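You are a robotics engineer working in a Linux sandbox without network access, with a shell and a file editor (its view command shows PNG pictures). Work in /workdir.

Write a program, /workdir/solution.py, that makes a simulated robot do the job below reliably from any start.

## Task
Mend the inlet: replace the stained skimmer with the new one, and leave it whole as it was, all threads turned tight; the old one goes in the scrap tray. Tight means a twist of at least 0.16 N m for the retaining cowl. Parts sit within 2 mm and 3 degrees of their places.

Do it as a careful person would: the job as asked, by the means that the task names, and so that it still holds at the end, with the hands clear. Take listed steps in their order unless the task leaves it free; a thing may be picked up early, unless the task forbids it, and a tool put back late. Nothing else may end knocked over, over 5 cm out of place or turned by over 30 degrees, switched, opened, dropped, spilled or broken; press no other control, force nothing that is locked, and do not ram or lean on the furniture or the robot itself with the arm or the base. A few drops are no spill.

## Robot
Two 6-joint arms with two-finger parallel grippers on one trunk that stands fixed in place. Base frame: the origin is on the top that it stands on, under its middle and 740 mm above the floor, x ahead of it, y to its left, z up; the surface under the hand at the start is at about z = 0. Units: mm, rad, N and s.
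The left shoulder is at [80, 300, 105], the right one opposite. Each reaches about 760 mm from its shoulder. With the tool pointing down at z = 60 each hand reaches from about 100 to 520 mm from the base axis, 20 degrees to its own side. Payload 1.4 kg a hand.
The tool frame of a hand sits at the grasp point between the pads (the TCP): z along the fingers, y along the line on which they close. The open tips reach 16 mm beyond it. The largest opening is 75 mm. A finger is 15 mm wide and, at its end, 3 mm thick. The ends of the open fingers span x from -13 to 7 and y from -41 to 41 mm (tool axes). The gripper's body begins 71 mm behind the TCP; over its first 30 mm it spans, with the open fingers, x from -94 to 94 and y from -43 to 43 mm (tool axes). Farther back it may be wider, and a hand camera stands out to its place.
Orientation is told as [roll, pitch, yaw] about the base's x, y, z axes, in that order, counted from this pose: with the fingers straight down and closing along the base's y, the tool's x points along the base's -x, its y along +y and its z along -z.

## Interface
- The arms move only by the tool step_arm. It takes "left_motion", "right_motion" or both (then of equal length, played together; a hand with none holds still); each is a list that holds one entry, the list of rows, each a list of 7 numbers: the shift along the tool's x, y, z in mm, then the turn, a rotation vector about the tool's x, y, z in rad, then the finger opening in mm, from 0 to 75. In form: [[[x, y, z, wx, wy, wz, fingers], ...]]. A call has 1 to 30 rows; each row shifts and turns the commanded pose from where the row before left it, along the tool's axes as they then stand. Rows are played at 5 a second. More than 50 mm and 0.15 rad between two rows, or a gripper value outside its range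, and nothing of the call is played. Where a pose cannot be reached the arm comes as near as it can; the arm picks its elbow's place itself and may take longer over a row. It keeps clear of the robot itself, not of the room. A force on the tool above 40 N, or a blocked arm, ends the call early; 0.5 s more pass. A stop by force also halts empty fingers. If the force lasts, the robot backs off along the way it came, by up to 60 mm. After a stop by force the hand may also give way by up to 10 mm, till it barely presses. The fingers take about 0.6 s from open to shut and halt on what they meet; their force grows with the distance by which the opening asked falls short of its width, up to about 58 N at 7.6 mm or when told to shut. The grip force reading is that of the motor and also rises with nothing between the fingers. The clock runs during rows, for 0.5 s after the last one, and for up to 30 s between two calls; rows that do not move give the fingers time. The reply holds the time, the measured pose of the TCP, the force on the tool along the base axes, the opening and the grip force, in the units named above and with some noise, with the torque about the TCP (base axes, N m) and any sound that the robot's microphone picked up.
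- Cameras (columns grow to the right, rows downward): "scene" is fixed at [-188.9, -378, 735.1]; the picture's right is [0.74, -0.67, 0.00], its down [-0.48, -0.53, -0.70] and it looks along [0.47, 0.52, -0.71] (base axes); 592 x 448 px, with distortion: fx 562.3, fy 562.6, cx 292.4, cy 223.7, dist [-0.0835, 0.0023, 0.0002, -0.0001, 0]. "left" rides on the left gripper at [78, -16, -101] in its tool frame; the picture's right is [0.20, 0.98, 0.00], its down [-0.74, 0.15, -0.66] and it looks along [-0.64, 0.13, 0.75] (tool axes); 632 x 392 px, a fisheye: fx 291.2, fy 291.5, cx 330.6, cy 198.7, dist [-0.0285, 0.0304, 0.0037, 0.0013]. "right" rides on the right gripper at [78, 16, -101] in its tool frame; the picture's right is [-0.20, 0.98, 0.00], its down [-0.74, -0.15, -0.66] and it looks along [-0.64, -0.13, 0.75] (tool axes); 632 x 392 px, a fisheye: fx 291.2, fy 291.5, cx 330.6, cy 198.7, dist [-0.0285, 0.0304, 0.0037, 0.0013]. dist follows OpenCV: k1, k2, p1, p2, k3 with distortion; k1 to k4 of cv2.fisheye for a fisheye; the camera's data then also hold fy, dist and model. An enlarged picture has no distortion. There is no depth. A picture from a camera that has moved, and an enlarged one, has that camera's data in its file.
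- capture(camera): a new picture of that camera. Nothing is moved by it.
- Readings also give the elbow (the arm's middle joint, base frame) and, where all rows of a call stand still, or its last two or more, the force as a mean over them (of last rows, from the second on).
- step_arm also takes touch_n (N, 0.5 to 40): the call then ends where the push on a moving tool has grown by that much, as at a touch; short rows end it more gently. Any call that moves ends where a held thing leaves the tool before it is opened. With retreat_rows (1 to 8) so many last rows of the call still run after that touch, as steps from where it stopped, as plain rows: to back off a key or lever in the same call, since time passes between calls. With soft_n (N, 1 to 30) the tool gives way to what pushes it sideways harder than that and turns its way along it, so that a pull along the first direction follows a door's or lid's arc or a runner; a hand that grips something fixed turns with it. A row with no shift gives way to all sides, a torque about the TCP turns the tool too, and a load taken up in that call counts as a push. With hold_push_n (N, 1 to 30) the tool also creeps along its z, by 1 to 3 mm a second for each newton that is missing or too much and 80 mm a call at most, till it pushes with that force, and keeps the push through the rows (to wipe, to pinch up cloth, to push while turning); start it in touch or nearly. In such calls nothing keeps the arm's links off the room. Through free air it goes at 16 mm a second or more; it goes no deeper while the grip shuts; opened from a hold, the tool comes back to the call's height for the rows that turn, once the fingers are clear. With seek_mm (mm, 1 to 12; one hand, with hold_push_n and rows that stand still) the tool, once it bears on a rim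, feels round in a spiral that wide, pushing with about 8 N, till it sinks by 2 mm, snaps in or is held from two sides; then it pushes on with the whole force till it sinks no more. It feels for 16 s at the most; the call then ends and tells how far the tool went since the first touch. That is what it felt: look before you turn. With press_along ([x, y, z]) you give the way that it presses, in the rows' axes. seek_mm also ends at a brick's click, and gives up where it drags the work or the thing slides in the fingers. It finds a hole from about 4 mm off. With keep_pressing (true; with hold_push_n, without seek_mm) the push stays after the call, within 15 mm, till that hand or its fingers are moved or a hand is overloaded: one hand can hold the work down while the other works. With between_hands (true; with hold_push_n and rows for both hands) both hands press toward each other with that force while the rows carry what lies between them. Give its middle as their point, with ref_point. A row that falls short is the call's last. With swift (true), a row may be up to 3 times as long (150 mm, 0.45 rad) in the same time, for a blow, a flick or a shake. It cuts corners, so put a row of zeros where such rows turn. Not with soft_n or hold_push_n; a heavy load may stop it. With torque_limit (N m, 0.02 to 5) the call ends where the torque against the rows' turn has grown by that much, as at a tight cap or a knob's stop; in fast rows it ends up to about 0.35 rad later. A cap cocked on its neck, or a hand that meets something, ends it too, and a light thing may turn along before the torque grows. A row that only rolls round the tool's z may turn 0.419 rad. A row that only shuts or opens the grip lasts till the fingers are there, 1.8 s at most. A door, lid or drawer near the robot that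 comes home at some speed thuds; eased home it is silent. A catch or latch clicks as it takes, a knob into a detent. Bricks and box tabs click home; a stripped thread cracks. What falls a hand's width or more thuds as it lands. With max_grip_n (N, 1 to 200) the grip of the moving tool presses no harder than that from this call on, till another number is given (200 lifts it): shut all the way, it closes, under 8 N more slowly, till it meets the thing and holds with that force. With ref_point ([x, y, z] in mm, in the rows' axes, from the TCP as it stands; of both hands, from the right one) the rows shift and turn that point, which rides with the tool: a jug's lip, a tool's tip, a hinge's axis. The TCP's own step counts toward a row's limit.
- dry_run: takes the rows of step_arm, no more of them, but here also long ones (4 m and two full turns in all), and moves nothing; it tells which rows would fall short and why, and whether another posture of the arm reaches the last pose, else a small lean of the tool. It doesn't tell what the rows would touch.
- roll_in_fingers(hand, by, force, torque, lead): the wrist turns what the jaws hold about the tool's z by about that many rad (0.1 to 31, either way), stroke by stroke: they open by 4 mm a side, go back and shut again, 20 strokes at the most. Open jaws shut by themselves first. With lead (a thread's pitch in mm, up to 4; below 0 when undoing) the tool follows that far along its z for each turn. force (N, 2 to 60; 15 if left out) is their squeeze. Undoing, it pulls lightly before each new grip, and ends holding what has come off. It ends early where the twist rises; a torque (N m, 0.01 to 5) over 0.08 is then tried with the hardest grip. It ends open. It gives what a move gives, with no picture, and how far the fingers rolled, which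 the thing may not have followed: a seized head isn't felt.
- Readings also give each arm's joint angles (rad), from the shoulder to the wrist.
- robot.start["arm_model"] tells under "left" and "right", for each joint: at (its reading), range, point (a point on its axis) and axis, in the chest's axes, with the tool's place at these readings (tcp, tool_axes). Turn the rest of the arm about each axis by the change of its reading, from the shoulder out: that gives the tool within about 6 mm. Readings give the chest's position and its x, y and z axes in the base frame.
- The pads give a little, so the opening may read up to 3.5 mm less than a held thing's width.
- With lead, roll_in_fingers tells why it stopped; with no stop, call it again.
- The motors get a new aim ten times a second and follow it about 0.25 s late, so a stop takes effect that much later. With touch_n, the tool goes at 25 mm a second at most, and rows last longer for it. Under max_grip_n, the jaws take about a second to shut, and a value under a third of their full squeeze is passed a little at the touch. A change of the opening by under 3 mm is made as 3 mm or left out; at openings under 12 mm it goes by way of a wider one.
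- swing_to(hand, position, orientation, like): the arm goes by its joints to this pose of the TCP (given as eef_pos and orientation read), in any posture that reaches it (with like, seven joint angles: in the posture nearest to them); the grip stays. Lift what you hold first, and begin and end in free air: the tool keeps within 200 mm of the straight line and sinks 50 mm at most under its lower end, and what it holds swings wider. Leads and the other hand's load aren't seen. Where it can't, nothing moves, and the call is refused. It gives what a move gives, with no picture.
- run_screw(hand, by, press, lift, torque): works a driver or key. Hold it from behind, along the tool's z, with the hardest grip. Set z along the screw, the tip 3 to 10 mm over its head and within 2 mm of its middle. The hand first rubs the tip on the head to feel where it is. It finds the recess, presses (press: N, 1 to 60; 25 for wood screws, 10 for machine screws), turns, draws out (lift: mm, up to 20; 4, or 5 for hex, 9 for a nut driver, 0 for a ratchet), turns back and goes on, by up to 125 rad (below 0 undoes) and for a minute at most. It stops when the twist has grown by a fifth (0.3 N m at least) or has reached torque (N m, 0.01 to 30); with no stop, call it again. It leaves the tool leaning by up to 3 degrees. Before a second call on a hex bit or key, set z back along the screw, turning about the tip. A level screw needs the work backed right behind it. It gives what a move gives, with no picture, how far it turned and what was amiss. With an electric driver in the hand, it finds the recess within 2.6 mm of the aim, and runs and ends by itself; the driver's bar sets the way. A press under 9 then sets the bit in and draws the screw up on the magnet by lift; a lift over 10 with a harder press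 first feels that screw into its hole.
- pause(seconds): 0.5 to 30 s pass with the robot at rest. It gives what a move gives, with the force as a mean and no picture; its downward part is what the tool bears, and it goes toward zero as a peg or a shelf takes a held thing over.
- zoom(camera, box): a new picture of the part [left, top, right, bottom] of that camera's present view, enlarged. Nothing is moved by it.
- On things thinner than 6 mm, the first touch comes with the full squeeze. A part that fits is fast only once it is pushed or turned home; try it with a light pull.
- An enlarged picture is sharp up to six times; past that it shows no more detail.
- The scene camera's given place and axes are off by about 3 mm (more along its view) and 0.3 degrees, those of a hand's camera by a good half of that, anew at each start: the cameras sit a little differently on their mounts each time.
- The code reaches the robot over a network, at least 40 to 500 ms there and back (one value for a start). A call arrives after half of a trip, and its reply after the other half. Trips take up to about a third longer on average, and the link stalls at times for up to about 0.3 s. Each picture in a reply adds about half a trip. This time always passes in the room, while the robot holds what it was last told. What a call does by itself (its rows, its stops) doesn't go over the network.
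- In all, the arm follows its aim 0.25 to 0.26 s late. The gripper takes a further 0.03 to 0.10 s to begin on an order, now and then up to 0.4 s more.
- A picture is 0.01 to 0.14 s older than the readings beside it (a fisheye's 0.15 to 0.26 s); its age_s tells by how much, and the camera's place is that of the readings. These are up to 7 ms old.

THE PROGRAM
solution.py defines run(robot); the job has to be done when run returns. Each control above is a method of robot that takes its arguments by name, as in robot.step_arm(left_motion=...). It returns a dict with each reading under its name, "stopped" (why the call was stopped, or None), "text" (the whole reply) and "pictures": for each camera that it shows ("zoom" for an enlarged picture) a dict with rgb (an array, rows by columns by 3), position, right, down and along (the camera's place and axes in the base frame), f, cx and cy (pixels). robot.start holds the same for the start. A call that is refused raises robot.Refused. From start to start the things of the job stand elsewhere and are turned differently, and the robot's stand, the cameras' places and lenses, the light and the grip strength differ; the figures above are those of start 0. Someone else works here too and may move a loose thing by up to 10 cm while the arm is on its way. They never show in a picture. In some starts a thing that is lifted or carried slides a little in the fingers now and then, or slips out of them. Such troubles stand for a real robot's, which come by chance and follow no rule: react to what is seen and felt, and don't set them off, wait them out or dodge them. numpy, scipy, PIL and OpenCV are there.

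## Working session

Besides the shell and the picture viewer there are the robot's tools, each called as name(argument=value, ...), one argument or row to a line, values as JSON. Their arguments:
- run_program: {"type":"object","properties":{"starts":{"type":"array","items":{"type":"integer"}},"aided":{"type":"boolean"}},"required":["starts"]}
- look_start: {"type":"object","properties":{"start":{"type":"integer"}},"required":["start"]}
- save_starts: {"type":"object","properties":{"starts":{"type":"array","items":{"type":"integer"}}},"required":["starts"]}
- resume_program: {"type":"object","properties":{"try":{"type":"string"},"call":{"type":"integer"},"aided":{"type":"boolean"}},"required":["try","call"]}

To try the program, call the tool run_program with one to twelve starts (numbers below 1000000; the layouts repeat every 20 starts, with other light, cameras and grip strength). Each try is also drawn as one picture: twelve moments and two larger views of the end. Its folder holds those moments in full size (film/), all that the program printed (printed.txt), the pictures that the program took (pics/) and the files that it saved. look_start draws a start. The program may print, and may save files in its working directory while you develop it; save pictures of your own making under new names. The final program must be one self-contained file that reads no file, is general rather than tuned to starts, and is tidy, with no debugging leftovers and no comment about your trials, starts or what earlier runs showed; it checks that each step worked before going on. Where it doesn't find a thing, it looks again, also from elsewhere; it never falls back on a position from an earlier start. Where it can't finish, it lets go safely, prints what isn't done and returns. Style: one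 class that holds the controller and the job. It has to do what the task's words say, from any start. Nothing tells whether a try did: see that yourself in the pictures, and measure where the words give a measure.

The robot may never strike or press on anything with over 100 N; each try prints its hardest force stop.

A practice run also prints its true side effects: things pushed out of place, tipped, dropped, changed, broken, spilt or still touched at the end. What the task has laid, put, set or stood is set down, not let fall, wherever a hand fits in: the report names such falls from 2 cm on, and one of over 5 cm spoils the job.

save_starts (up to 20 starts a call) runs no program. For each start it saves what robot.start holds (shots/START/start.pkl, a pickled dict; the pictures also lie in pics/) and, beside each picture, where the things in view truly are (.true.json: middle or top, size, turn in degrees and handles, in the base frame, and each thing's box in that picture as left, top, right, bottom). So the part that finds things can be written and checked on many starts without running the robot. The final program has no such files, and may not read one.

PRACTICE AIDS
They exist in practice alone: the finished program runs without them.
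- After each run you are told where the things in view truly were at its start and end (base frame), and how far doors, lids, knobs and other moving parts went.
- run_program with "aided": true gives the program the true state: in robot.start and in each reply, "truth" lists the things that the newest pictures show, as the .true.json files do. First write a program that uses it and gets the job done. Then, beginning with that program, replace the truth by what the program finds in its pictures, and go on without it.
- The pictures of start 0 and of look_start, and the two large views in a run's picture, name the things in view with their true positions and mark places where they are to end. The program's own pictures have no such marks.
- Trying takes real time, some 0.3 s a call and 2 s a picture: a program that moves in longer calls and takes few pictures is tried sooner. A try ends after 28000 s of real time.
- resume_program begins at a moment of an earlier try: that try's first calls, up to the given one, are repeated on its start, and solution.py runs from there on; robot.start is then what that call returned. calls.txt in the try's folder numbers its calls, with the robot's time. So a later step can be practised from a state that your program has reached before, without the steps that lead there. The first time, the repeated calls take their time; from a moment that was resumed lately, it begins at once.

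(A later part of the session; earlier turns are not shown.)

```bash
cd /workdir/dev; ls; wc -l core5.py; sed -n 1,400p core5.py
```

```text
base0.py
bench.py
build.py
cal1.py
cal2.py
cal3.py
cal4.py
cal5.py
cal_004_start0.pkl
cal_004_start0b.pkl
cal_004_start4.pkl
cal_004_start4b.pkl
core1.py
core2.py
core3.py
core3_b018.py
core4.py
core5.py
core5_a.py
core5_b.py
core5_c.py
core5_d.py
devtail.py
e1.py
e10.py
e2.py
e3.py
e4.py
e5.py
e6.py
e7.py
e8.py
e9.py
e_drop.py
e_stage.py
ed.py
fing.py
fits.py
full.py
geo1.py
geo2.py
geo3.py
geo4.py
kin.py
last.sh
lay.py
lg.sh
mk.sh
mont.py
off.py
p1.py
p2.py
p3.py
p4.py
p5.py
scan.py
seg.sh
slides.py
store.pkl
t1.py
t10.py
t11.py
t12.py
t13.py
t14.py
t15.py
t16.py
t17.py
t18.py
t19.py
t2.py
t20.py
t21.py
t22.py
t23.py
t24.py
t25.py
t26.py
t27.py
t28.py
t29.py
t3.py
t30.py
t31.py
t32.py
t33.py
t4.py
t40.py
t41.py
t42.py
t43.py
t5.py
t6.py
t7.py
t8.py
t9.py
txt.py
vis0.py
1682 core5.py
"""Replaces the stained skimmer of an ion inlet.

The hand on the side of the spares unscrews the cowl and sets it and the parts above the skimmer aside,
the other hand takes the stained skimmer to the scrap tray, and the first builds the inlet up again.
Things are found by laying models of their edges on the pictures. Each arm learns its joint errors from
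views of the inlet block. Lengths are in mm, and a part's pose is that of the middle of its foot.
"""
from contextlib import suppress
from functools import cache
from itertools import islice, zip_longest

import cv2
import numpy as np
from scipy.ndimage import map_coordinates
from scipy.optimize import least_squares
from scipy.spatial.transform import Rotation

UP = np.array([0.0, 0.0, 1.0])
DOWN = np.diag([-1.0, 1.0, -1.0])
SIDE = {"left": 1, "right": -1}
JOINTS = [0, 1, 3, 4, 5, 6]
WRIST = 3
# Likely size of an arm's errors: joint offsets, sag per N m, shift and turn of the camera, shift of the shoulder.
ARM_SPREAD = np.r_[np.radians([1.5, 1.5, 1.5, 2.5, 2.5, 2.5, 0.15, 0.3, 0.6]), [0.3] * 3, np.radians([0.25] * 3), 6, 6]
# Where the left hand views the block from to learn them, as offset and yaw; the right hand mirrors this.
STATIONS = [(-30, 140, 125, -1.35), (-115, 30, 100, -0.25), (-100, -50, 110, 0.4), (0, 0, 135, 0.75), (0, 0, 130, -2.3)]

# A finger in tool axes, y counted from its pad: the outline that the camera sees, and points that enclose it.
FINGER_OUTLINE = np.array([[6.1, 7.1, -10.7], [6.1, 2.6, 14.8], [5.4, 1.1, 16.0],
                           [4.2, 0.2, 16.0], [-5.8, -0.2, 14.8], [-31.0, 0.6, -13.9]])
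FINGER = np.array([[x, y, 16 - 87 * share] for share in (0, 0.06, 0.12, 0.2, 0.3, 0.45, 0.6, 0.8, 1)
                   for x in (7, -6.5 - 79 * share) for y in (0, 3 + 29 * share ** 1.5)])
GRIPPER_BODY = np.array([[x, y, -71] for x in np.linspace(-94, 100, 9) for y in (-43, 0, 43)], float)
TIPS = 16.0

BLOCK, SPARES, SCRAP = "inlet block", "spares tray", "scrap tray"
COWL, OLD, NEW = "retaining cowl", "stained skimmer", "new skimmer"
STACK = SPACER, SAMPLER, INSULATOR, GAS = "spacer ring", "sampling cone", "insulator ring", "gas cone"
BLOCK_TOP, TRAY_FLOOR, TRAY_RIM, FLANGE = 32.0, 4.0, 16.0, 9.0
BOSS_TIERS = [(27, 36), (22, 44), (15, 48)]
THREAD_PITCH, THREAD_LENGTH = 1.5, 4.5
TURNING_GRIP = 30.0
SLANT = 0.75
TRIES = 7
# Where to look from for a fallen piece, as offsets from the place where it was lost.
ROUND = [(0, 0), (-90, 0), (-40, 90), (-40, -90), (-130, 60), (-130, -60), (30, 170), (30, -170)]
SECTORS = np.array([[np.cos(angle), np.sin(angle)] for angle in np.arange(6) * np.pi / 3])
LIGHT, BLUE, RED = range(3)
NEAR, ALL, FAR = 1, 0, -1

# Round edges of an upright piece: radius, height, the side that shows, picture layer, sign of the step inward (0: either).
COLLAR_EDGES = [(18.8, 8.7, ALL, LIGHT, 0), (15.1, 9, NEAR, LIGHT, 0), (15.1, 11.6, NEAR, LIGHT, 0), (13.85, 12.8, ALL, LIGHT, 0)]
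RING_EDGES = [*COLLAR_EDGES, (10.9, 12.9, ALL, LIGHT, 0)]
CONE_EDGES = [*COLLAR_EDGES, (10.05, 12.9, ALL, LIGHT, 0), (0.8, 21.9, ALL, LIGHT, -1)]
GAS_EDGES = [(19, 7.9, NEAR, LIGHT, 1), (19, 8.5, FAR, LIGHT, 0), (15.1, 11.25, NEAR, LIGHT, 1),
             (13, 12.9, ALL, LIGHT, -1), (2.4, 28.5, ALL, BLUE, -1)]
COWL_EDGES = [(26.75, 55.6, NEAR, LIGHT, 0), (26.1, 56.4, FAR, BLUE, 1), (25.2, 57, NEAR, LIGHT, 0), (15.7, 57, ALL, LIGHT, 0)]
JOINT_EDGES = {SAMPLER: [(18.9, 0, NEAR, BLUE, -1)], INSULATOR: [(19, -0.1, NEAR, BLUE, 1)],
               GAS: [(18.9, 0.1, NEAR, BLUE, 1), (19, -0.1, NEAR, LIGHT, -1)]}
# Shapes: the section as (radius, height) corners, the edges above the foot, and (radius, top) of enclosing cylinders.
COLLAR = [(15.4, 4.3), (15.3, 1), (16.2, 0), (18.9, 0), (19, 8.7), (15.1, 9), (15.1, 11.8), (13.9, 12.9)]
RING = dict(section=[(10.9, 4.3), *COLLAR, (10.9, 12.9)], edges=RING_EDGES, tiers=[(19, 13)])
CONE = dict(section=[(0, 17), (8.8, 8), (8.8, 4.3), *COLLAR, (10, 12.9), (0, 22.5)], edges=CONE_EDGES, tiers=[(19, 13), (8, 22)])
NOZZLE = dict(section=[(0, 24), (12, 8), (12, 4.3), *COLLAR[:-1], (13, 12.9), (2.7, 28.5), (0, 28.5)], edges=GAS_EDGES, tiers=[(19, 13), (10, 29)])
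CUP = dict(section=[(15.7, 50), (23, 50), (23, 0), (27, 0), (27, 55.4), (25.2, 57), (15.7, 57)], edges=COWL_EDGES, tiers=[(27, 57)])
# Seat is the height of a piece's foot on the block. It stands out in a picture layer with a sign, and has a range of light and of blue.
PIECES = {
    OLD: dict(CONE, seat=44.0, contrast=(BLUE, -1), hue=[(0, 9), (-9, -0.33)], grasp=18.0),
    NEW: dict(CONE, seat=44.0, contrast=(LIGHT, 1), hue=[(0, 9), (-0.33, 0.6)], opening=48.0),
    SPACER: dict(RING, seat=53.0, contrast=(LIGHT, 1), hue=[(4.6, 9), (-0.26, 0.3)]),
    SAMPLER: dict(CONE, seat=62.0, contrast=(BLUE, -1), hue=[(0, 9), (-9, -0.33)]),
    INSULATOR: dict(RING, seat=71.0, contrast=(BLUE, -1), hue=[(4.0, 9), (-0.75, -0.14)]),
    GAS: dict(NOZZLE, seat=80.0, contrast=(LIGHT, -1), hue=[(0, 4.8), (-0.3, 0.35)]),
    COWL: dict(CUP, seat=36.0, contrast=(BLUE, 1), hue=[(0, 9), (0.35, 9)], grasp=22.0, opening=70.0, play=12.0, margin=20.0),
}


def stacked(pieces):
    """Describes pieces that stand on one another and are handled as one part.

    Grasp is the height of the TCP over its foot, play how far it may slide from there, opening that of the fingers round it,
    and margin how high it is carried over things.
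    """
    lowest, top, rise = PIECES[pieces[0]], PIECES[pieces[-1]], FLANGE * (len(pieces) - 1)
    edges = [(27, 0, NEAR, BLUE, 1) if pieces == (COWL,) else (19, 0, NEAR, LIGHT, 0)]
    for number, piece in enumerate(pieces):
        own = (JOINT_EDGES[piece] if number else []) + (top["edges"] if piece == pieces[-1] else [])
        edges += [(radius, height + FLANGE * number, *mark) for radius, height, *mark in own]
    solid = np.zeros((256, 128), np.uint8)
    for number, piece in enumerate(pieces):
        cv2.fillPoly(solid, [np.rint(4 * (np.array(PIECES[piece]["section"]) + [0, 2 + FLANGE * number])).astype(np.int32)], 1)
    tiers = [(radius, height + rise) for radius, height in top["tiers"]]
    usual = dict(grasp=17.5, play=4.5, opening=54.0, margin=7.0)
    return dict(usual | lowest, pieces=pieces, edges=edges, tiers=tiers, solid=cv2.erode(solid, np.ones((5, 5))) > 0)


RUNS = [STACK[first:last] for first in range(4) for last in range(4, first, -1)]
PARTS = {" + ".join(pieces): stacked(pieces) for pieces in [(OLD,), (NEW,), *RUNS, (COWL,)]}
UPPER = " + ".join(STACK)


# ---- poses

def frame(place=(0, 0, 0), turn=(0, 0, 0)):
    pose = np.eye(4)
    pose[:3, :3] = cv2.Rodrigues(np.array(turn, float))[0]
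    pose[:3, 3] = place
    return pose


def upright(place, yaw):
    pose = frame(place, UP * yaw)
    pose[:3, :3] = pose[:3, :3] @ DOWN
    return pose


def inverse(pose):
    back = np.eye(4)
    back[:3, :3] = pose[:3, :3].T
    back[:3, 3] = -pose[:3, :3].T @ pose[:3, 3]
    return back


def carry(pose, points):
    return np.asarray(points, float) @ pose[:3, :3].T + pose[:3, 3]


def gap(start, end):
    """Shift and turn, in the common frame, that lead from one pose to another."""
    return np.r_[end[:3, 3] - start[:3, 3], Rotation.from_matrix(end[:3, :3] @ start[:3, :3].T).as_rotvec()]


def moved(pose, shift, turn=(0, 0, 0)):
    out = frame(pose[:3, 3] + shift, turn)
    out[:3, :3] = out[:3, :3] @ pose[:3, :3]
    return out


def heading(pose):
    return np.arctan2(-pose[0, 1], pose[1, 1])


def tilt(pose):
    return np.arccos(min(1.0, abs(pose[2, 2])))


def stands(pose):
    return pose[2, 2] > 0.993


def wrap(angle, period=2 * np.pi):
    return (angle + period / 2) % period - period / 2


def unit(vectors):
    return vectors / np.maximum(np.linalg.norm(vectors, axis=-1, keepdims=True), 1e-9)


def steps(reach, step):
    count = int(round(reach / step))
    return np.arange(-count, count + 1) * step


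def grid(*axes):
    return np.stack(np.meshgrid(*axes), -1).reshape(-1, len(axes))


# ---- edge models: rows of point, tangent, picture layer, sign of the step to the tangent's left, weight

def ring(radius, height, count, centre=(0, 0), mark=(LIGHT, 1, 1)):
    a = np.linspace(0, 2 * np.pi, count, endpoint=False)
    return np.c_[centre[0] + radius * np.cos(a), centre[1] + radius * np.sin(a), np.full(count, float(height)),
                 -np.sin(a), np.cos(a), np.zeros(count), np.tile(mark, (count, 1))]


def line(start, end, count, margin, mark):
    start, end = np.array(start, float), np.array(end, float)
    share = np.linspace(margin, 1 - margin, count)[:, None]
    return np.c_[start + share * (end - start), np.tile([*unit(end - start), *mark], (count, 1))]


def rectangle(half, height, count, mark):
    corners = np.c_[np.array([[1, 1], [-1, 1], [-1, -1], [1, -1]]) * half, [height] * 4]
    return np.vstack([line(a, b, count, 0.08, mark) for a, b in zip(corners, np.roll(corners, -1, 0))])


def edges_of(name, eye):
    """The edges of a thing that show from the point eye, both in the thing's own frame."""
    if name == BLOCK:
        holes = [ring(3.8, BLOCK_TOP, 14, centre, (LIGHT, -1, 1)) for centre in grid([-40, 40], [-40, 40])]
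        return np.vstack(holes + [rectangle([50, 50], BLOCK_TOP - 1.3, 18, (LIGHT, 1, 0.15))])
    if name in (SPARES, SCRAP):
        mark = (LIGHT if name == SPARES else RED, 1, 0.3)
        foot, floor, rim = (rectangle([65 - inset, 55 - inset], height, 16, mark) for inset, height in ((1, 1), (4, 5), (0.5, 15.5)))
        near = np.cross(foot[:, 3:6], eye - foot[:, :3])[:, 2:] < 0
        return np.where(near, foot, rim) if name == SCRAP else np.vstack([rim, np.where(near, foot, floor)[::2]])
    pieces = []
    for radius, height, side, layer, sign in PARTS[name]["edges"]:
        curve = ring(radius, height, int(np.clip(2.5 * radius, 24, 48)), mark=(layer, sign, 1))
        facing = (unit(curve[:, :2]) * unit(eye[:2] - curve[:, :2])).sum(1)
        pieces.append(curve[side * facing >= 0.2 * abs(side)])
    return np.vstack(pieces)


def middle(name):
    return UP * PARTS[name]["tiers"][0][1] / 2


def passes_through(name, points, eye, way=1):
    """For each point, whether the ray from it toward the eye (or away from it) passes through a part."""
    rays = points[:, None] + way * np.arange(1.0, 50, 1.5)[:, None] * unit(eye - points)[:, None]
    rows, columns = 4 * (rays[..., 2] + 2), 4 * np.hypot(rays[..., 0], rays[..., 1])
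    return PARTS[name]["solid"][np.clip(rows, 0, 255).astype(int), np.clip(columns, 0, 127).astype(int)].any(1)


@cache
def face_rings(piece):
    """Rings along the middles of a piece's faces, and their normals. Their weight below zero says that no edge is there."""
    rings, normals, section = [], [], np.array(PIECES[piece]["section"], float)
    for start, end in zip(section, np.roll(section, -1, 0)):
        length, (sideways, upward) = np.linalg.norm(end - start), unit(end - start)[::-1] * [1, -1]
        for radius, height in np.linspace(start, end, int(length ** 0.6) + 2)[1:-1] if length > 2.5 else []:
            rings.append(ring(radius, height, int(radius), mark=(LIGHT, 0, -1)))
            normals.append((unit(rings[-1][:, :3] * [1, 1, 0]) * sideways + UP * upward) * min(length, 6))
    return np.vstack(rings), np.vstack(normals)


def faces_of(name, eye, piece):
    """The face rings of one of a part's pieces that show from the point eye."""
    curve, normals = face_rings(piece)
    curve = curve + np.r_[UP * FLANGE * PARTS[name]["pieces"].index(piece), np.zeros(6)]
    curve = curve[(normals * unit(eye - curve[:, :3])).sum(1) > 1.6]
    return curve[~passes_through(name, curve[:, :3], eye)]


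@cache
def corner_rings(piece):
    knurl = [line(point, point + 18 * UP, 2, 0.1, (LIGHT, 0, 1)) for point in ring(27, 35, 24)[:, :3] if piece == COWL]
    return np.vstack(knurl + [ring(radius, height, int(1.5 * radius), mark=(LIGHT, 0, 1)) for radius, height in PIECES[piece]["section"]])


def looks_of(piece, eye):
    """The edges and faces of a piece that show from the point eye, on whichever side that is."""
    way, turn = eye - middle(piece), frame(turn=UP * np.arctan2(eye[1], eye[0]))
    curve = looks_from(piece, round(np.arccos(unit(way)[2]) * 32) / 32, 40 * round(np.linalg.norm(way) / 40) + 1)
    return np.c_[carry(turn, curve[:, :3]), carry(turn, curve[:, 3:6]), curve[:, 6:]]


@cache
def looks_from(piece, angle, distance):
    eye = middle(piece) + distance * np.array([np.sin(angle), 0, np.cos(angle)])
    section, curves = PIECES[piece]["section"], [corner_rings(piece)]
    for (radius, height), (next_radius, next_height) in zip(section, section[1:]):
        if next_height > height + 5:
            cosine = (radius + (next_radius - radius) * (eye[2] - height) / (next_height - height)) / (eye[0] + 1e-9)
            for side in (1, -1) if abs(cosine) < 1 else ():
                flank = frame(turn=UP * side * np.arccos(cosine))
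                ends = carry(flank, [[radius, 0, height], [next_radius, 0, next_height]])
                curves.append(line(*ends, int((next_height - height) / 3), 0.15, (LIGHT, 0, 1)))
    curve = np.vstack(curves)
    curve = curve[~passes_through(piece, curve[:, :3], eye)]
    across = np.rint(curve[:, :3] @ np.linalg.svd([eye])[2][1:].T / 2)
    curve = curve[np.unique(across @ [1, 1000], return_index=True)[1]]
    if piece not in (GAS, NEW):
        rim = ~passes_through(piece, curve[:, :3], eye, -1) & (np.hypot(curve[:, 0], curve[:, 1]) > 0.6 * PIECES[piece]["tiers"][0][0])
        inward = np.sign((np.cross(eye - curve[:, :3], curve[:, 3:6]) * (middle(piece) - curve[:, :3])).sum(1))
        curve[rim, 6], curve[rim, 7] = PIECES[piece]["contrast"][0], inward[rim] * PIECES[piece]["contrast"][1]
    return np.vstack([curve, faces_of(piece, eye, piece)])


def behind_cylinder(eye, points, foot, radius, height):
    levels = foot[2] + np.linspace(0, height, 12)[:, None]
    share = (levels - points[:, 2]) / (eye[2] - points[:, 2])
    crossing = points[:, :2] + share[..., None] * (eye[:2] - points[:, :2])
    return ((share > 0) & (np.linalg.norm(crossing - foot[:2], axis=-1) < radius)).any(0)


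# ---- pictures

def camera_pose(picture):
    pose = frame(picture["position"])
    pose[:3, :3] = Rotation.from_matrix(np.array([picture[k] for k in ("right", "down", "along")]).T).as_matrix()
    return pose


def project(picture, points):
    """Pixels of points given in the camera's frame."""
    x, y, z = np.moveaxis(points, -1, 0)
    k = picture.get("dist")
    if picture.get("model") == "fisheye":
        off = np.hypot(x, y) + 1e-9
        angle = np.arctan2(off, z)
        square = angle * angle
        scale = angle * (1 + square * (k[0] + square * (k[1] + square * (k[2] + square * k[3])))) / off
    else:
        scale = 1 / np.maximum(z, 1.0)
        if k is not None:
            square = np.minimum((x * x + y * y) * scale * scale, 1.5)
            scale = scale * (1 + square * (k[0] + square * k[1]))
    return np.stack([picture["cx"] + picture["f"] * x * scale, picture["cy"] + picture.get("fy", picture["f"]) * y * scale], -1)


def as_view(picture, eye):
    """A picture with its camera's pose, its layers and a mask of the pixels that may be used."""
    red, green, blue = np.log(np.moveaxis(picture["rgb"], -1, 0).astype(np.float32) + 15)
    rows, columns = np.indices(blue.shape)[:, 3:-3, 3:-3]
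    lit = np.hypot(columns - picture["cx"], rows - picture["cy"]) < (1.1 * picture["f"] if picture.get("model") == "fisheye" else np.inf)
    return dict(picture, eye=eye, layers=np.stack([blue, blue - red, red - green]), free=np.pad(lit.astype(np.uint8), 3))


def blurred(view, blur):
    return np.stack([cv2.GaussianBlur(layer, (0, 0), blur) for layer in view["layers"]])


def pixel_index(view, pixels):
    height, width = view["free"].shape
    pixels = np.clip(np.rint(pixels), 0, [width - 1, height - 1]).astype(int)
    return pixels[..., 1] * width + pixels[..., 0]


def outline(view, pose, curve):
    """Pixels of a curve and the normals that point to its left as the camera sees it."""
    pose = inverse(view["eye"]) @ pose
    pixels = project(view, carry(pose, curve[:, :3]))
    along = unit(project(view, carry(pose, curve[:, :3] + 0.2 * curve[:, 3:6])) - pixels)
    return pixels, np.c_[along[:, 1], -along[:, 0]]


def pixels_per_mm(view, pose):
    return view["f"] / np.linalg.norm(pose[:3, 3] + 20 * UP - view["eye"][:3, 3])


def sight_axes(view, place):
    """Two directions across the line of sight to a place, and the one along it."""
    along = unit(place - view["eye"][:3, 3])
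    across = unit(np.cross(along, view["eye"][:3, 1]))
    return np.array([across, np.cross(along, across), along])


def sweep(view, model, poses, shifts, grain):
    """For each pose the shift that lays the model best on edges, as (score, pose), the best first."""
    blur = max(0.8, 0.6 * grain * pixels_per_mm(view, poses[len(poses) // 2]))
    free = cv2.erode(view["free"], np.ones((2 * int(1.5 * blur) + 1,) * 2, np.uint8))
    down, right = (slope.reshape(-1) for slope in np.gradient(blurred(view, blur), axis=(1, 2)) * (free * blur / 0.07))
    back, rated = inverse(view["eye"]), []
    for pose in poses:
        curve = model(pose)
        normals = outline(view, pose, curve)[1]
        points = carry(back @ pose, curve[:, :3])[None] + (shifts @ back[:3, :3].T)[:, None]
        index = pixel_index(view, project(view, points)) + curve[:, 6].astype(int) * free.size
        slope = right[index] * normals[:, 0] + down[index] * normals[:, 1]
        edge = curve[:, 8] > 0
        weights = np.where(edge, 1 / edge.sum(), -1 / max(1, (~edge).sum()))
        score = np.tanh(np.where(curve[:, 7] == 0, np.abs(slope), slope * curve[:, 7])) @ weights
        rated.append((score.max(), moved(pose, shifts[score.argmax()])))
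    return sorted(rated, key=lambda item: -item[0])


def find_edges(layers, curve, pixels, normals, reach):
    """For each point of a curve the steepest fitting edge along its normal, and whether there is one."""
    offsets = steps(reach, 0.5)
    at = pixels[:, None] + offsets[:, None] * normals[:, None]
    profile = map_coordinates(layers, [curve[:, 6:7] + 0 * offsets, at[..., 1], at[..., 0]], order=1, mode="nearest")
    slope = 2 * np.gradient(profile, axis=1)
    slope = np.where(curve[:, 7:8] == 0, np.abs(slope), slope * curve[:, 7:8])
    best, peak = slope.argmax(1), slope.max(1)
    weight = np.clip(slope - 0.5 * peak[:, None], 0, None) * (np.abs(offsets - offsets[best, None]) < 2.1)
    offset = (weight * offsets).sum(1) / (weight.sum(1) + 1e-9)
    return pixels + offset[:, None] * normals, (peak > 0.03) & (best > 0) & (best < len(offsets) - 1)


def fit_edges(view, curve, pose, spread, reaches):
    """Fits a curve's pose to edges. Gives the pose, which of the points in view lie on edges, and the covariance."""
    curve = curve[view["free"].ravel()[pixel_index(view, outline(view, pose, curve)[0])] > 0]
    if len(curve) < 20:
        return pose, np.zeros(1), None
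    layers, back, x = blurred(view, 0.9), inverse(view["eye"]), np.zeros(6)

    def posed(v):
        return pose @ frame(v[:3] * spread[:3], v[3:] * spread[3:])

    def misses(v):
        return ((project(view, carry(back @ posed(v), curve[:, :3])) - edges) * normals).sum(1)

    for number, reach in enumerate(reaches, 1):
        pixels, normals = outline(view, posed(x), curve)
        edges, good = find_edges(layers, curve, pixels, normals, max(reach, 3.0))
        weight = good * (curve[:, 8] if number == len(reaches) else 1.0) / max(0.6, reach / 5)
        fit = least_squares(lambda v: np.r_[misses(v) * weight, v], x, loss="soft_l1", max_nfev=20)
        x = fit.x
    on_edge = good & (np.abs(misses(x)) * np.sqrt(curve[:, 8]) < 1.5)
    return posed(x), on_edge, np.linalg.pinv(fit.jac.T @ fit.jac) * np.outer(spread, spread)


def spot(view, model, guess, reach, grain, spread, swing=0.0, axis=UP):
    """Fits a model that lies within reach of a guess, and may be turned by swing about one of its axes."""
    size = np.linalg.norm(model(guess)[:, :3], axis=1).mean()
    axes = sight_axes(view, guess[:3, 3] + 20 * UP)

    def best_near(pose, span, step, turn, depths):
```

```bash
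cd /workdir/dev; sed -n 400,800p core5.py
```

```text
    def best_near(pose, span, step, turn, depths):
        poses = [pose @ frame(turn=np.multiply(axis, angle)) for angle in steps(turn, 1.5 * step / size)]
        return sweep(view, model, poses, grid(steps(span, step), steps(span, step), depths) @ axes, step)[0]

    rough = [guess] + [best_near(guess, reach, grain, swing, [share * spread[2]])[1] for share in (-2, 0, 2)]
    fine = [best_near(pose, 1.4 * grain, max(0.33, grain / 3), min(swing, 1.5 * grain / size), steps(1.5, 0.5) * spread[2]) for pose in rough]
    pose = max(fine, key=lambda item: item[0])[1]
    reaches = np.array([1.2, 0.6, 0.3, 0.0]) * grain * pixels_per_mm(view, pose)
    return fit_edges(view, model(pose), pose, np.array(spread, float), reaches)


def aimed_at(view, centre, reach, grain):
    """A view turned toward a place, with two pixels to a grain. Its layers are the steps of light and blue in 16 directions."""
    eye, span = view["eye"].copy(), steps(reach, grain / 2)
    eye[:3, :3], distance = sight_axes(view, centre).T, np.linalg.norm(centre - eye[:3, 3])
    pixels = project(view, carry(inverse(view["eye"]) @ eye, grid(span, span, [distance]))).reshape(len(span), -1, 2).astype(np.float32)
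    free = cv2.erode(cv2.remap(view["free"], pixels, None, cv2.INTER_NEAREST), np.ones((5, 5), np.uint8))
    layers = [cv2.GaussianBlur(cv2.remap(layer, pixels, None, cv2.INTER_LINEAR), (0, 0), 1.2) for layer in view["layers"][:2]]
    down, right = np.gradient(np.array(layers), axis=(1, 2)) * (free * np.float32(17))
    angles = np.arange(16, dtype=np.float32)[:, None, None, None] * np.pi / 8
    return dict(eye=eye, f=2 * distance / grain, cx=len(span) // 2, cy=len(span) // 2, free=free,
                layers=np.tanh(right * np.cos(angles) + down * np.sin(angles)))


def sweep_turned(view, piece, pose, turns, reach, depths, grain):
    """Scores and poses, the best first, of a piece that is turned about its middle and shifted across and along the line of sight.

    Edges have to show on nearly all sides of it, and none on its faces.
    """
    centre = frame(middle(piece))
    view = aimed_at(view, carry(pose, middle(piece)), 1.7 * PIECES[piece]["tiers"][0][0] + reach, grain)
    eye, rated = view["eye"], []
    shifts = grid(*[steps(2 * reach / grain, 1 + (reach > 2)).astype(int)] * 2)
    nearer = 1 - np.array(depths)[:, None, None] / (view["f"] * grain / 2)
    for turn in turns:
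        turned = pose @ centre @ frame(turn=turn) @ inverse(centre)
        curve = looks_of(piece, carry(inverse(turned), eye[:3, 3]))
        pixels, normals = outline(view, turned, curve)
        direction = (np.rint(np.arctan2(normals[:, 1], normals[:, 0]) * 8 / np.pi) + 8 * (curve[:, 7] < 0)) % 16
        index = pixel_index(view, view["cx"] + (pixels - view["cx"]) * nearer) + (2 * direction + curve[:, 6]).astype(int) * view["free"].size
        values = view["layers"].take(index.T[:, :, None] + shifts @ [1, len(view["free"])], mode="clip").reshape(len(curve), -1)
        np.abs(values, out=values, where=curve[:, 7:8] == 0)
        edge = curve[:, 8] > 0
        sectors = np.maximum(0, SECTORS @ unit(pixels - pixels[edge].mean(0)).T) ** 6 * edge
        weights = np.float32(np.vstack([edge, ~edge, sectors]) * (1 + np.abs(curve[:, 7])))
        edges, faces, *sides = weights / (weights.sum(1, keepdims=True) + 1e-6) @ values
        score = (2 * edges + np.sort(sides, axis=0)[1]) / (2.4 + 60 / edge.sum()) - faces * 0.45 / grain
        depth, shift = divmod(score.argmax(), len(shifts))
        swung = eye @ frame(turn=np.cross(UP, [*shifts[shift], 0]) / view["f"]) @ frame(UP * depths[depth]) @ inverse(eye)
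        rated.append((score.max(), swung @ turned))
    return sorted(rated, key=lambda item: -item[0])


def polish(view, piece, pose, reach):
    """The score and pose of a piece that lies about like this, within reach."""
    for swing, span, depth, grain in ((0.14, reach, 9, 0.9), (0.05, 0.9, 6, 0.45), (0.025, 0.45, 3, 0.45)):
        turns = grid(steps(swing, min(swing, 0.07)), steps(swing, min(swing, 0.07)), [0])
        score, pose = sweep_turned(view, piece, pose, turns, span, steps(depth, depth / 3), grain)[0]
    return score, pose


def tumbled(view, piece, centre, reach):
    """Scores and poses, the best first, of a piece that lies in any way with its middle within reach of a place."""
    number = np.arange(400) + 0.5
    turns = np.arccos(1 - number / 200)[:, None] * np.c_[np.cos(2.4 * number), np.sin(2.4 * number), 0 * number]
    rough, flip = [], frame(UP * (PIECES[piece]["tiers"][0][1] if piece == COWL else FLANGE), [np.pi, 0, 0])
    for _, pose in sweep_turned(view, piece, frame(centre - middle(piece)), turns, reach, [-9, -3, 3, 9], 0.9):
        if len(rough) < 12 and all(pose[:3, 2] @ other[:3, 2] < 0.96 for other in rough):
            rough.append(pose)
    return sorted((polish(view, piece, pose, 1.8) for pose in rough + [pose @ flip for pose in rough[:2]]), key=lambda item: -item[0])


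def of_hue(view, piece, points):
    """For those of the points that show in a view, whether they have a piece's colour there."""
    index = pixel_index(view, project(view, carry(inverse(view["eye"]), points)))
    light, blue, red = view["layers"].reshape(3, -1)[:, index[view["free"].ravel()[index] > 0]]
    (darkest, brightest), (warmest, coldest) = PIECES[piece]["hue"]
    return (darkest < light) & (light < brightest) & (warmest < blue) & (blue < coldest) & (red < np.maximum(0.3, -0.7 * blue))


def colours_match(view, name, pose):
    eye = carry(inverse(pose), view["eye"][:3, 3])
    matches = [of_hue(view, piece, carry(pose, faces_of(name, eye, piece)[:, :3])) for piece in PARTS[name]["pieces"]]
    return all(match.sum() >= 0.45 * len(match) for match in matches)


def unevenness(view, points):
    return view["layers"].reshape(3, -1)[:, pixel_index(view, project(view, carry(inverse(view["eye"]), points)))].std(1).max()


def blobs(view, piece, centre, reach):
    """Places on the table, the likeliest first, where something of a piece's size stands out as that piece would."""
    (layer, sign), span = PIECES[piece]["contrast"], steps(reach, 4.0)
    places = grid(span, span, [0]) + [*centre[:2], 0] + middle(piece)
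    index = pixel_index(view, project(view, carry(inverse(view["eye"]), places))).reshape(len(span), -1)
    seen, plan, size = view["free"].ravel()[index].astype(np.float32), view["layers"][layer].ravel()[index], PIECES[piece]["tiers"][0][0] / 8
    near, wide = (cv2.GaussianBlur(plan * seen, (0, 0), blur) / (cv2.GaussianBlur(seen, (0, 0), blur) + 1e-6) for blur in (size, 2.5 * size))
    score = (sign * (near - wide) * seen).ravel()
    while score.max() > 0.1:
        place = places[score.argmax()]
        score[np.linalg.norm(places - place, axis=1) < 14 * size] = 0
        yield place


def triangulate(piece, sightings):
    """The pose of a piece that was seen in two views, or None if they are too alike or disagree."""
    centres = [carry(pose, middle(piece)) for _, pose in sightings]
    axes = [sight_axes(view, centre) * [[1], [1], [0.25]] for (view, _), centre in zip(sightings, centres)]
    centre, miss = np.linalg.lstsq(np.vstack(axes), np.concatenate([rows @ centre for rows, centre in zip(axes, centres)]), rcond=None)[:2]
    first, second = (pose for _, pose in sightings)
    if miss[0] > 12 or first[:3, 2] @ second[:3, 2] < 0.975 or unit(axes[0][2]) @ unit(axes[1][2]) > 0.985:
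        return None
    pose = moved(first, 0, np.cross(first[:3, 2], second[:3, 2]) / 2)
    return moved(pose, centre - carry(pose, middle(piece)))


class InletJob:
    def __init__(self, robot):
        self.robot = robot
        self.state = dict(robot.start)
        self.lens = dict(robot.start["pictures"])
        self.chest = np.array(robot.start["chest position"], float)
        self.arm = {hand: {key: np.array(robot.start["arm_model"][hand][key], float)
                           for key in ("at", "range", "point", "axis", "tcp", "tool_axes")} for hand in SIDE}
        self.mount = {hand: inverse(self.reading(hand)) @ camera_pose(self.lens[hand]) for hand in SIDE}
        self.errors = {hand: np.zeros(len(ARM_SPREAD)) for hand in SIDE}
        self.opening = {hand: 75.0 for hand in SIDE}
        self.touch = {hand: 12.0 for hand in SIDE}
        self.wrist_reserve = 0.04
        self.poses = {}
        self.built = {name: PARTS[name]["seat"] for name in (OLD, UPPER, COWL)}
        self.held = {}
        self.astray = {}
        self.hand_at = {}

    # ---- the arms as they truly stand

    def reading(self, hand):
        pose = frame(self.state[hand + "_eef_pos"])
        pose[:3, :3] = Rotation.from_euler("xyz", self.state[hand + "_orientation"]).as_matrix() @ DOWN
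        return pose

    def chain(self, hand, angles):
        """The tool's pose at these joint angles, with each joint's axis and a point on it."""
        arm, pose, axes, points = self.arm[hand], frame(self.chest), [], []
        for joint, angle in zip(JOINTS, angles):
            axis, point = unit(arm["axis"][joint]), arm["point"][joint]
            axes.append(pose[:3, :3] @ axis)
            points.append(carry(pose, point))
            link = frame(turn=axis * (angle - arm["at"][joint]))
            link[:3, 3] = point - link[:3, :3] @ point
            pose = pose @ link
        tool = frame(arm["tcp"])
        tool[:3, :3] = unit(arm["tool_axes"]).T
        return pose @ tool, np.array(axes), np.array(points)

    def true_pose(self, hand, angles, errors):
        tool, axes, points = self.chain(hand, angles)
        masses = np.array([1.2, 1.0, 0.7, 0.9])
        centres = np.array([(points[1] + points[2]) / 2, (points[2] + points[3]) / 2, points[4], points[5] + 60 * tool[:3, 2]])
        angles = angles + errors[:6]
        for joint in (1, 2, 3):
            moment = masses[joint - 1:] @ (centres[joint - 1:] - points[joint])
            angles[joint] += errors[5 + joint] * np.cross(moment, -9.81e-3 * UP) @ axes[joint]
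        return moved(self.chain(hand, angles)[0], [*errors[15:], 0])

    def solve(self, hand, goal, angles=None, as_read=False):
        """Joint angles for a pose and their least room to a limit. At the wrist's limit the tool leans instead."""
        arm = self.arm[hand]
        low, high = arm["range"][JOINTS].T
        highest = np.inf if as_read else high[WRIST] - self.wrist_reserve
        if angles is None:
            angles = np.r_[self.bearing(hand, goal[:3, 3]) * arm["axis"][0, 2], arm["at"][JOINTS[1:5]], 0.0]
        for _ in range(40):
            tool, axes, points = self.chain(hand, angles)
            miss = gap(tool if as_read else self.true_pose(hand, angles, self.errors[hand]), goal) * np.repeat([1, 200], 3)
            slope = np.vstack([np.cross(axes, tool[:3, 3] - points).T, 200 * axes.T])
            step = np.linalg.solve(slope.T @ slope + np.eye(6), slope.T @ miss)
            if angles[WRIST] + step[WRIST] > highest:
                miss -= slope[:, WRIST] * (highest - angles[WRIST])
                slope[:3, WRIST] = 0
                step = np.linalg.solve(slope.T @ slope + np.eye(6), slope.T @ miss)
                step[WRIST] = highest - angles[WRIST]
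            angles = angles + step / max(1.0, np.abs(step).max() / 0.35)
            if np.abs(step).max() < 2e-4:
                return angles, np.delete(np.minimum(angles - low, high - angles), WRIST).min()
        return angles, -1.0

    def bearing(self, hand, place):
        way = place - self.chest - self.arm[hand]["point"][0]
        return np.arctan2(way[1], way[0])

    def angles(self, hand):
        rounded = np.array(self.state[hand + "_joint angles"], float)[JOINTS]
        return self.solve(hand, self.reading(hand), rounded, as_read=True)[0]

    def tool(self, hand):
        return self.true_pose(hand, self.angles(hand), self.errors[hand])

    def camera(self, hand, errors):
        return self.mount[hand] @ frame(errors[9:12], errors[12:15])

    def yaw(self, hand, pose):
        """A pose's yaw, counted so that it has no jump within the hand's range."""
        middle = -0.85 * SIDE[hand]
        return middle + wrap(heading(pose) - middle)

    # ---- what is where

    def where(self, name):
        if name in self.built:
            return self.poses[BLOCK] @ frame(UP * self.built[name])
        if name in self.held:
            hand, grip = self.held[name]
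            return self.tool(hand) @ grip
        return self.poses[name]

    def load(self, hand):
        return next((name for name, (holder, _) in self.held.items() if holder == hand), None)

    def lose(self, name):
        """Notes that a part's pieces may now lie anywhere round where it was."""
        self.astray.update(dict.fromkeys(PARTS[name]["pieces"], self.where(name)[:3, 3]))
        for known in (self.held, self.built, self.poses):
            known.pop(name, None)

    def loose(self):
        return [name for name in self.poses if name in PARTS and name not in self.held and name not in self.built]

    def hand_for(self, name):
        return self.hand_at[SCRAP if name == OLD else SPARES]

    def scrapped(self):
        return OLD in self.loose() and (np.abs(carry(inverse(self.poses[SCRAP]) @ self.poses[OLD], middle(OLD))) < [50, 40, 20]).all()

    def on_inlet(self, name):
        """The pose of a part that has dropped straight onto what is built."""
        pieces = sum(len(PARTS[part]["pieces"]) for part in self.built)
        return self.poses[BLOCK] @ frame(UP * (PARTS[COWL]["seat"] + THREAD_LENGTH if name == COWL else PARTS[NEW]["seat"] + FLANGE * pieces))

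    def beneath(self, place):
        """The name of the block or tray that lies under a place, if any."""
        for name, half in ((BLOCK, (50, 50)), (SPARES, (62, 52)), (SCRAP, (62, 52))):
            if name in self.poses and (np.abs(carry(inverse(self.poses[name]), [*place[:2], 0])[:2]) < half).all():
                return name
        return None

    def ground(self, place):
        return {BLOCK: BLOCK_TOP, SPARES: TRAY_FLOOR, SCRAP: TRAY_FLOOR, None: 0.0}[self.beneath(place)]

    def grounded(self, place):
        return frame([*place[:2], self.ground(place)])

    def obstacles(self, but=None, inside=None):
        """Upright prisms, each a pose, the half sides of a rectangle, a radius round that, and the height of the top.

        A tray counts as solid, but for the one that the fingers are to work inside: there all beyond its walls does.
        """
        block = self.poses[BLOCK]
        prisms = [(block, (50, 50), 0, BLOCK_TOP)] + [(block, (0, 0), radius, top) for radius, top in BOSS_TIERS]
        for name in {*self.built, *self.poses} - {but, BLOCK, *self.held}:
            pose = self.where(name)
            if name in (SPARES, SCRAP):
                walls = ((82, 0, (20, 92)), (-82, 0, (20, 92)), (0, 72, (102, 20)), (0, -72, (102, 20)))
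                prisms += [(pose @ frame([x, y, 0]), half, 0, TRAY_RIM) for x, y, half in (walls if name == inside else [(0, 0, (65, 55))])]
            elif stands(pose):
                prisms += [(pose, (0, 0), radius, pose[2, 3] + top) for radius, top in PARTS[name]["tiers"]]
            else:
                corners, centre = carry(pose, corner_rings(name)[:, :3]), carry(pose, middle(name))
                prisms.append((frame(centre), (0, 0), np.linalg.norm((corners - centre)[:, :2], axis=1).max(), corners[:, 2].max()))
        return prisms

    def hull(self, hand, opening, laden=True):
        """Points on the outside of the gripper and of what it holds, in tool axes."""
        finger = FINGER + [0, opening / 2, 0]
        points = [finger, finger * [1, -1, 1], GRIPPER_BODY]
        for name, (holder, grip) in self.held.items():
            if holder == hand and laden:
                points += [carry(grip, ring(share * PARTS[name]["tiers"][0][0], 0, 16)[:, :3]) for share in (0.4, 1)]
                points.append(carry(grip, corner_rings(PARTS[name]["pieces"][0])[::2, :3]))
        return np.vstack(points)

    @staticmethod
    def distances(points, prisms):
        """How far each point is beside each prism, and how far above its top."""
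        beside, above = [], []
        for pose, half, radius, top in prisms:
            out = np.abs(carry(inverse(pose), points)[:, :2]) - half
            beside.append(np.linalg.norm(np.maximum(out, 0), axis=1) + np.minimum(out.max(1), 0) - radius)
            above.append(points[:, 2] - top)
        return np.array(beside), np.array(above)

    def clearance(self, points, but=None, inside=None):
        trunk = [(frame(), (0, 0), 52, 70), (frame(), (0, 0), 35, 1000)]
        return np.maximum(*self.distances(points, self.obstacles(but, inside) + trunk)).min()

    def rise_to_clear(self, points, margin, but=None, inside=None):
        """How far points have to go up to be clear by a margin of the table and of all that is on it."""
        beside, above = self.distances(points, self.obstacles(but, inside))
        return margin - min(points[:, 2].min() - TRAY_FLOOR * (inside in (SPARES, SCRAP)), above[beside < margin].min(initial=np.inf))

    def strain(self, hand, pose):
        """How badly an arm gets to a pose, in mm of clearance that it is worth."""
        angles, room = self.solve(hand, pose)
        return 100 * max(0.0, 0.15 - room) + 60 * tilt(inverse(pose) @ self.true_pose(hand, angles, self.errors[hand]))

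    def choose_yaw(self, hand, places, name=None, wish=None, square_to=None):
        """The yaw with the most room for the hand, open round a part, at these places, and its merit in mm of clearance."""
        wish = self.yaw(hand, self.tool(hand)) if wish is None else wish
        hull, rated = self.hull(hand, PARTS[name]["opening"] if name else 75.0, laden=name not in self.held), []
        yaws = self.bearing(hand, places[0]) + steps(1.75, 0.175)
        if square_to is not None:
            yaws = np.unique(np.round((yaws - square_to) / (np.pi / 6))) * np.pi / 6 + square_to
        for yaw in yaws:
            poses = [upright(place, yaw) for place in places]
            merit = min(14.0, *(self.clearance(carry(pose, hull), name, self.beneath(pose[:3, 3])) for pose in poses))
            merit -= sum(self.strain(hand, pose) for pose in poses)
            rated.append((merit - abs(yaw - wish), yaw, merit))
        return max(rated)[1:]

    # ---- moving

    def call(self, name, **arguments):
        reply = getattr(self.robot, name)(**arguments)
        self.state.update(reply)
        return reply

    def play(self, hand, rows, **options):
        """Plays rows and tells whether all were played."""
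        for first in range(0, len(rows), 30):
            reply = self.call("step_arm", **{hand + "_motion": [rows[first:first + 30]]}, **options)
            self.mind_load(hand)
            if "out of reach" in reply["text"]:
                self.wrist_reserve = min(0.16, self.wrist_reserve + 0.03)
            if reply["stopped"] or "out of reach" in reply["text"]:
                return False
        return True

    def mind_load(self, hand):
        """Notices when the grip on a part has gone slack or the part has left the fingers."""
        name = self.load(hand)
        if name is None:
            return
        slack = self.state[hand + "_grip_force"] < 5
        if slack:
            self.call("step_arm", **{hand + "_motion": [self.still(hand, 10)]})
        if self.state[hand + "_width"] < 5:
            if name in self.built:
                del self.held[name]
            else:
                self.lose(name)
            raise RuntimeError(f"the {name} slipped out of the fingers")
        if slack:
            raise RuntimeError(f"the grip on the {name} went slack")

    def still(self, hand, count):
        return [[0.0] * 6 + [self.opening[hand]]] * count

    def rows_through(self, hand, poses):
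        rows, angles, last = [], self.angles(hand), self.reading(hand)
        for goal in poses:
            angles, room = self.solve(hand, goal, angles)
            if room < 0:
                raise RuntimeError(f"the {hand} hand cannot reach {np.round(goal[:3, 3])}")
            pose = self.chain(hand, angles)[0]
            step = gap(np.eye(4), inverse(last) @ pose)
            count = int(max(np.linalg.norm(step[:3]) / 48, np.linalg.norm(step[3:]) / 0.148)) + 1
            rows += [[*map(float, step / count), self.opening[hand]]] * count
            last = pose
        return rows

    def between(self, hand, start, goal, pace):
        """Poses on the straight way to a goal, at most pace apart."""
        swing = self.yaw(hand, goal) - self.yaw(hand, start)
        way = gap(start, moved(goal, 0, -UP * swing))
        count = int(max(np.linalg.norm(way[:3]) / pace, np.hypot(swing, np.linalg.norm(way[3:])) / 0.13)) + 1
        return [moved(moved(start, way[:3] * share, way[3:] * share), 0, UP * swing * share)
                for share in np.arange(1, count + 1) / count]

    def rows_to(self, hand, goal, pace):
        return self.rows_through(hand, self.between(hand, self.tool(hand), goal, pace))

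    def advance(self, hand, goal, pace):
        """Goes straight toward a pose. Slow moves, which are those near things, stop at a touch."""
        guard = {"touch_n": self.touch[hand]} if pace < 9 else {}
        for _ in range(3):
            if self.play(hand, self.rows_to(hand, goal, pace) + self.still(hand, 1), **guard):
                return
            if self.state["stopped"]:
                break
        raise RuntimeError(f"the {hand} hand does not get to {np.round(goal[:3, 3])}")

    def move(self, hand, goal, pace=20.0, within=None):
        """Goes straight to a pose, and then corrects for the joints' friction till it is within so many mm."""
        before = np.array(self.state[hand + "_force"])
        self.advance(hand, goal, pace)
        goal = self.true_pose(hand, self.solve(hand, goal, self.angles(hand))[0], self.errors[hand])
        for _ in range(5 if within else 0):
            miss = gap(self.tool(hand), goal)
            if np.linalg.norm(miss[:3]) < within and np.linalg.norm(miss[3:]) < 0.012 * within + 0.004:
                break
```

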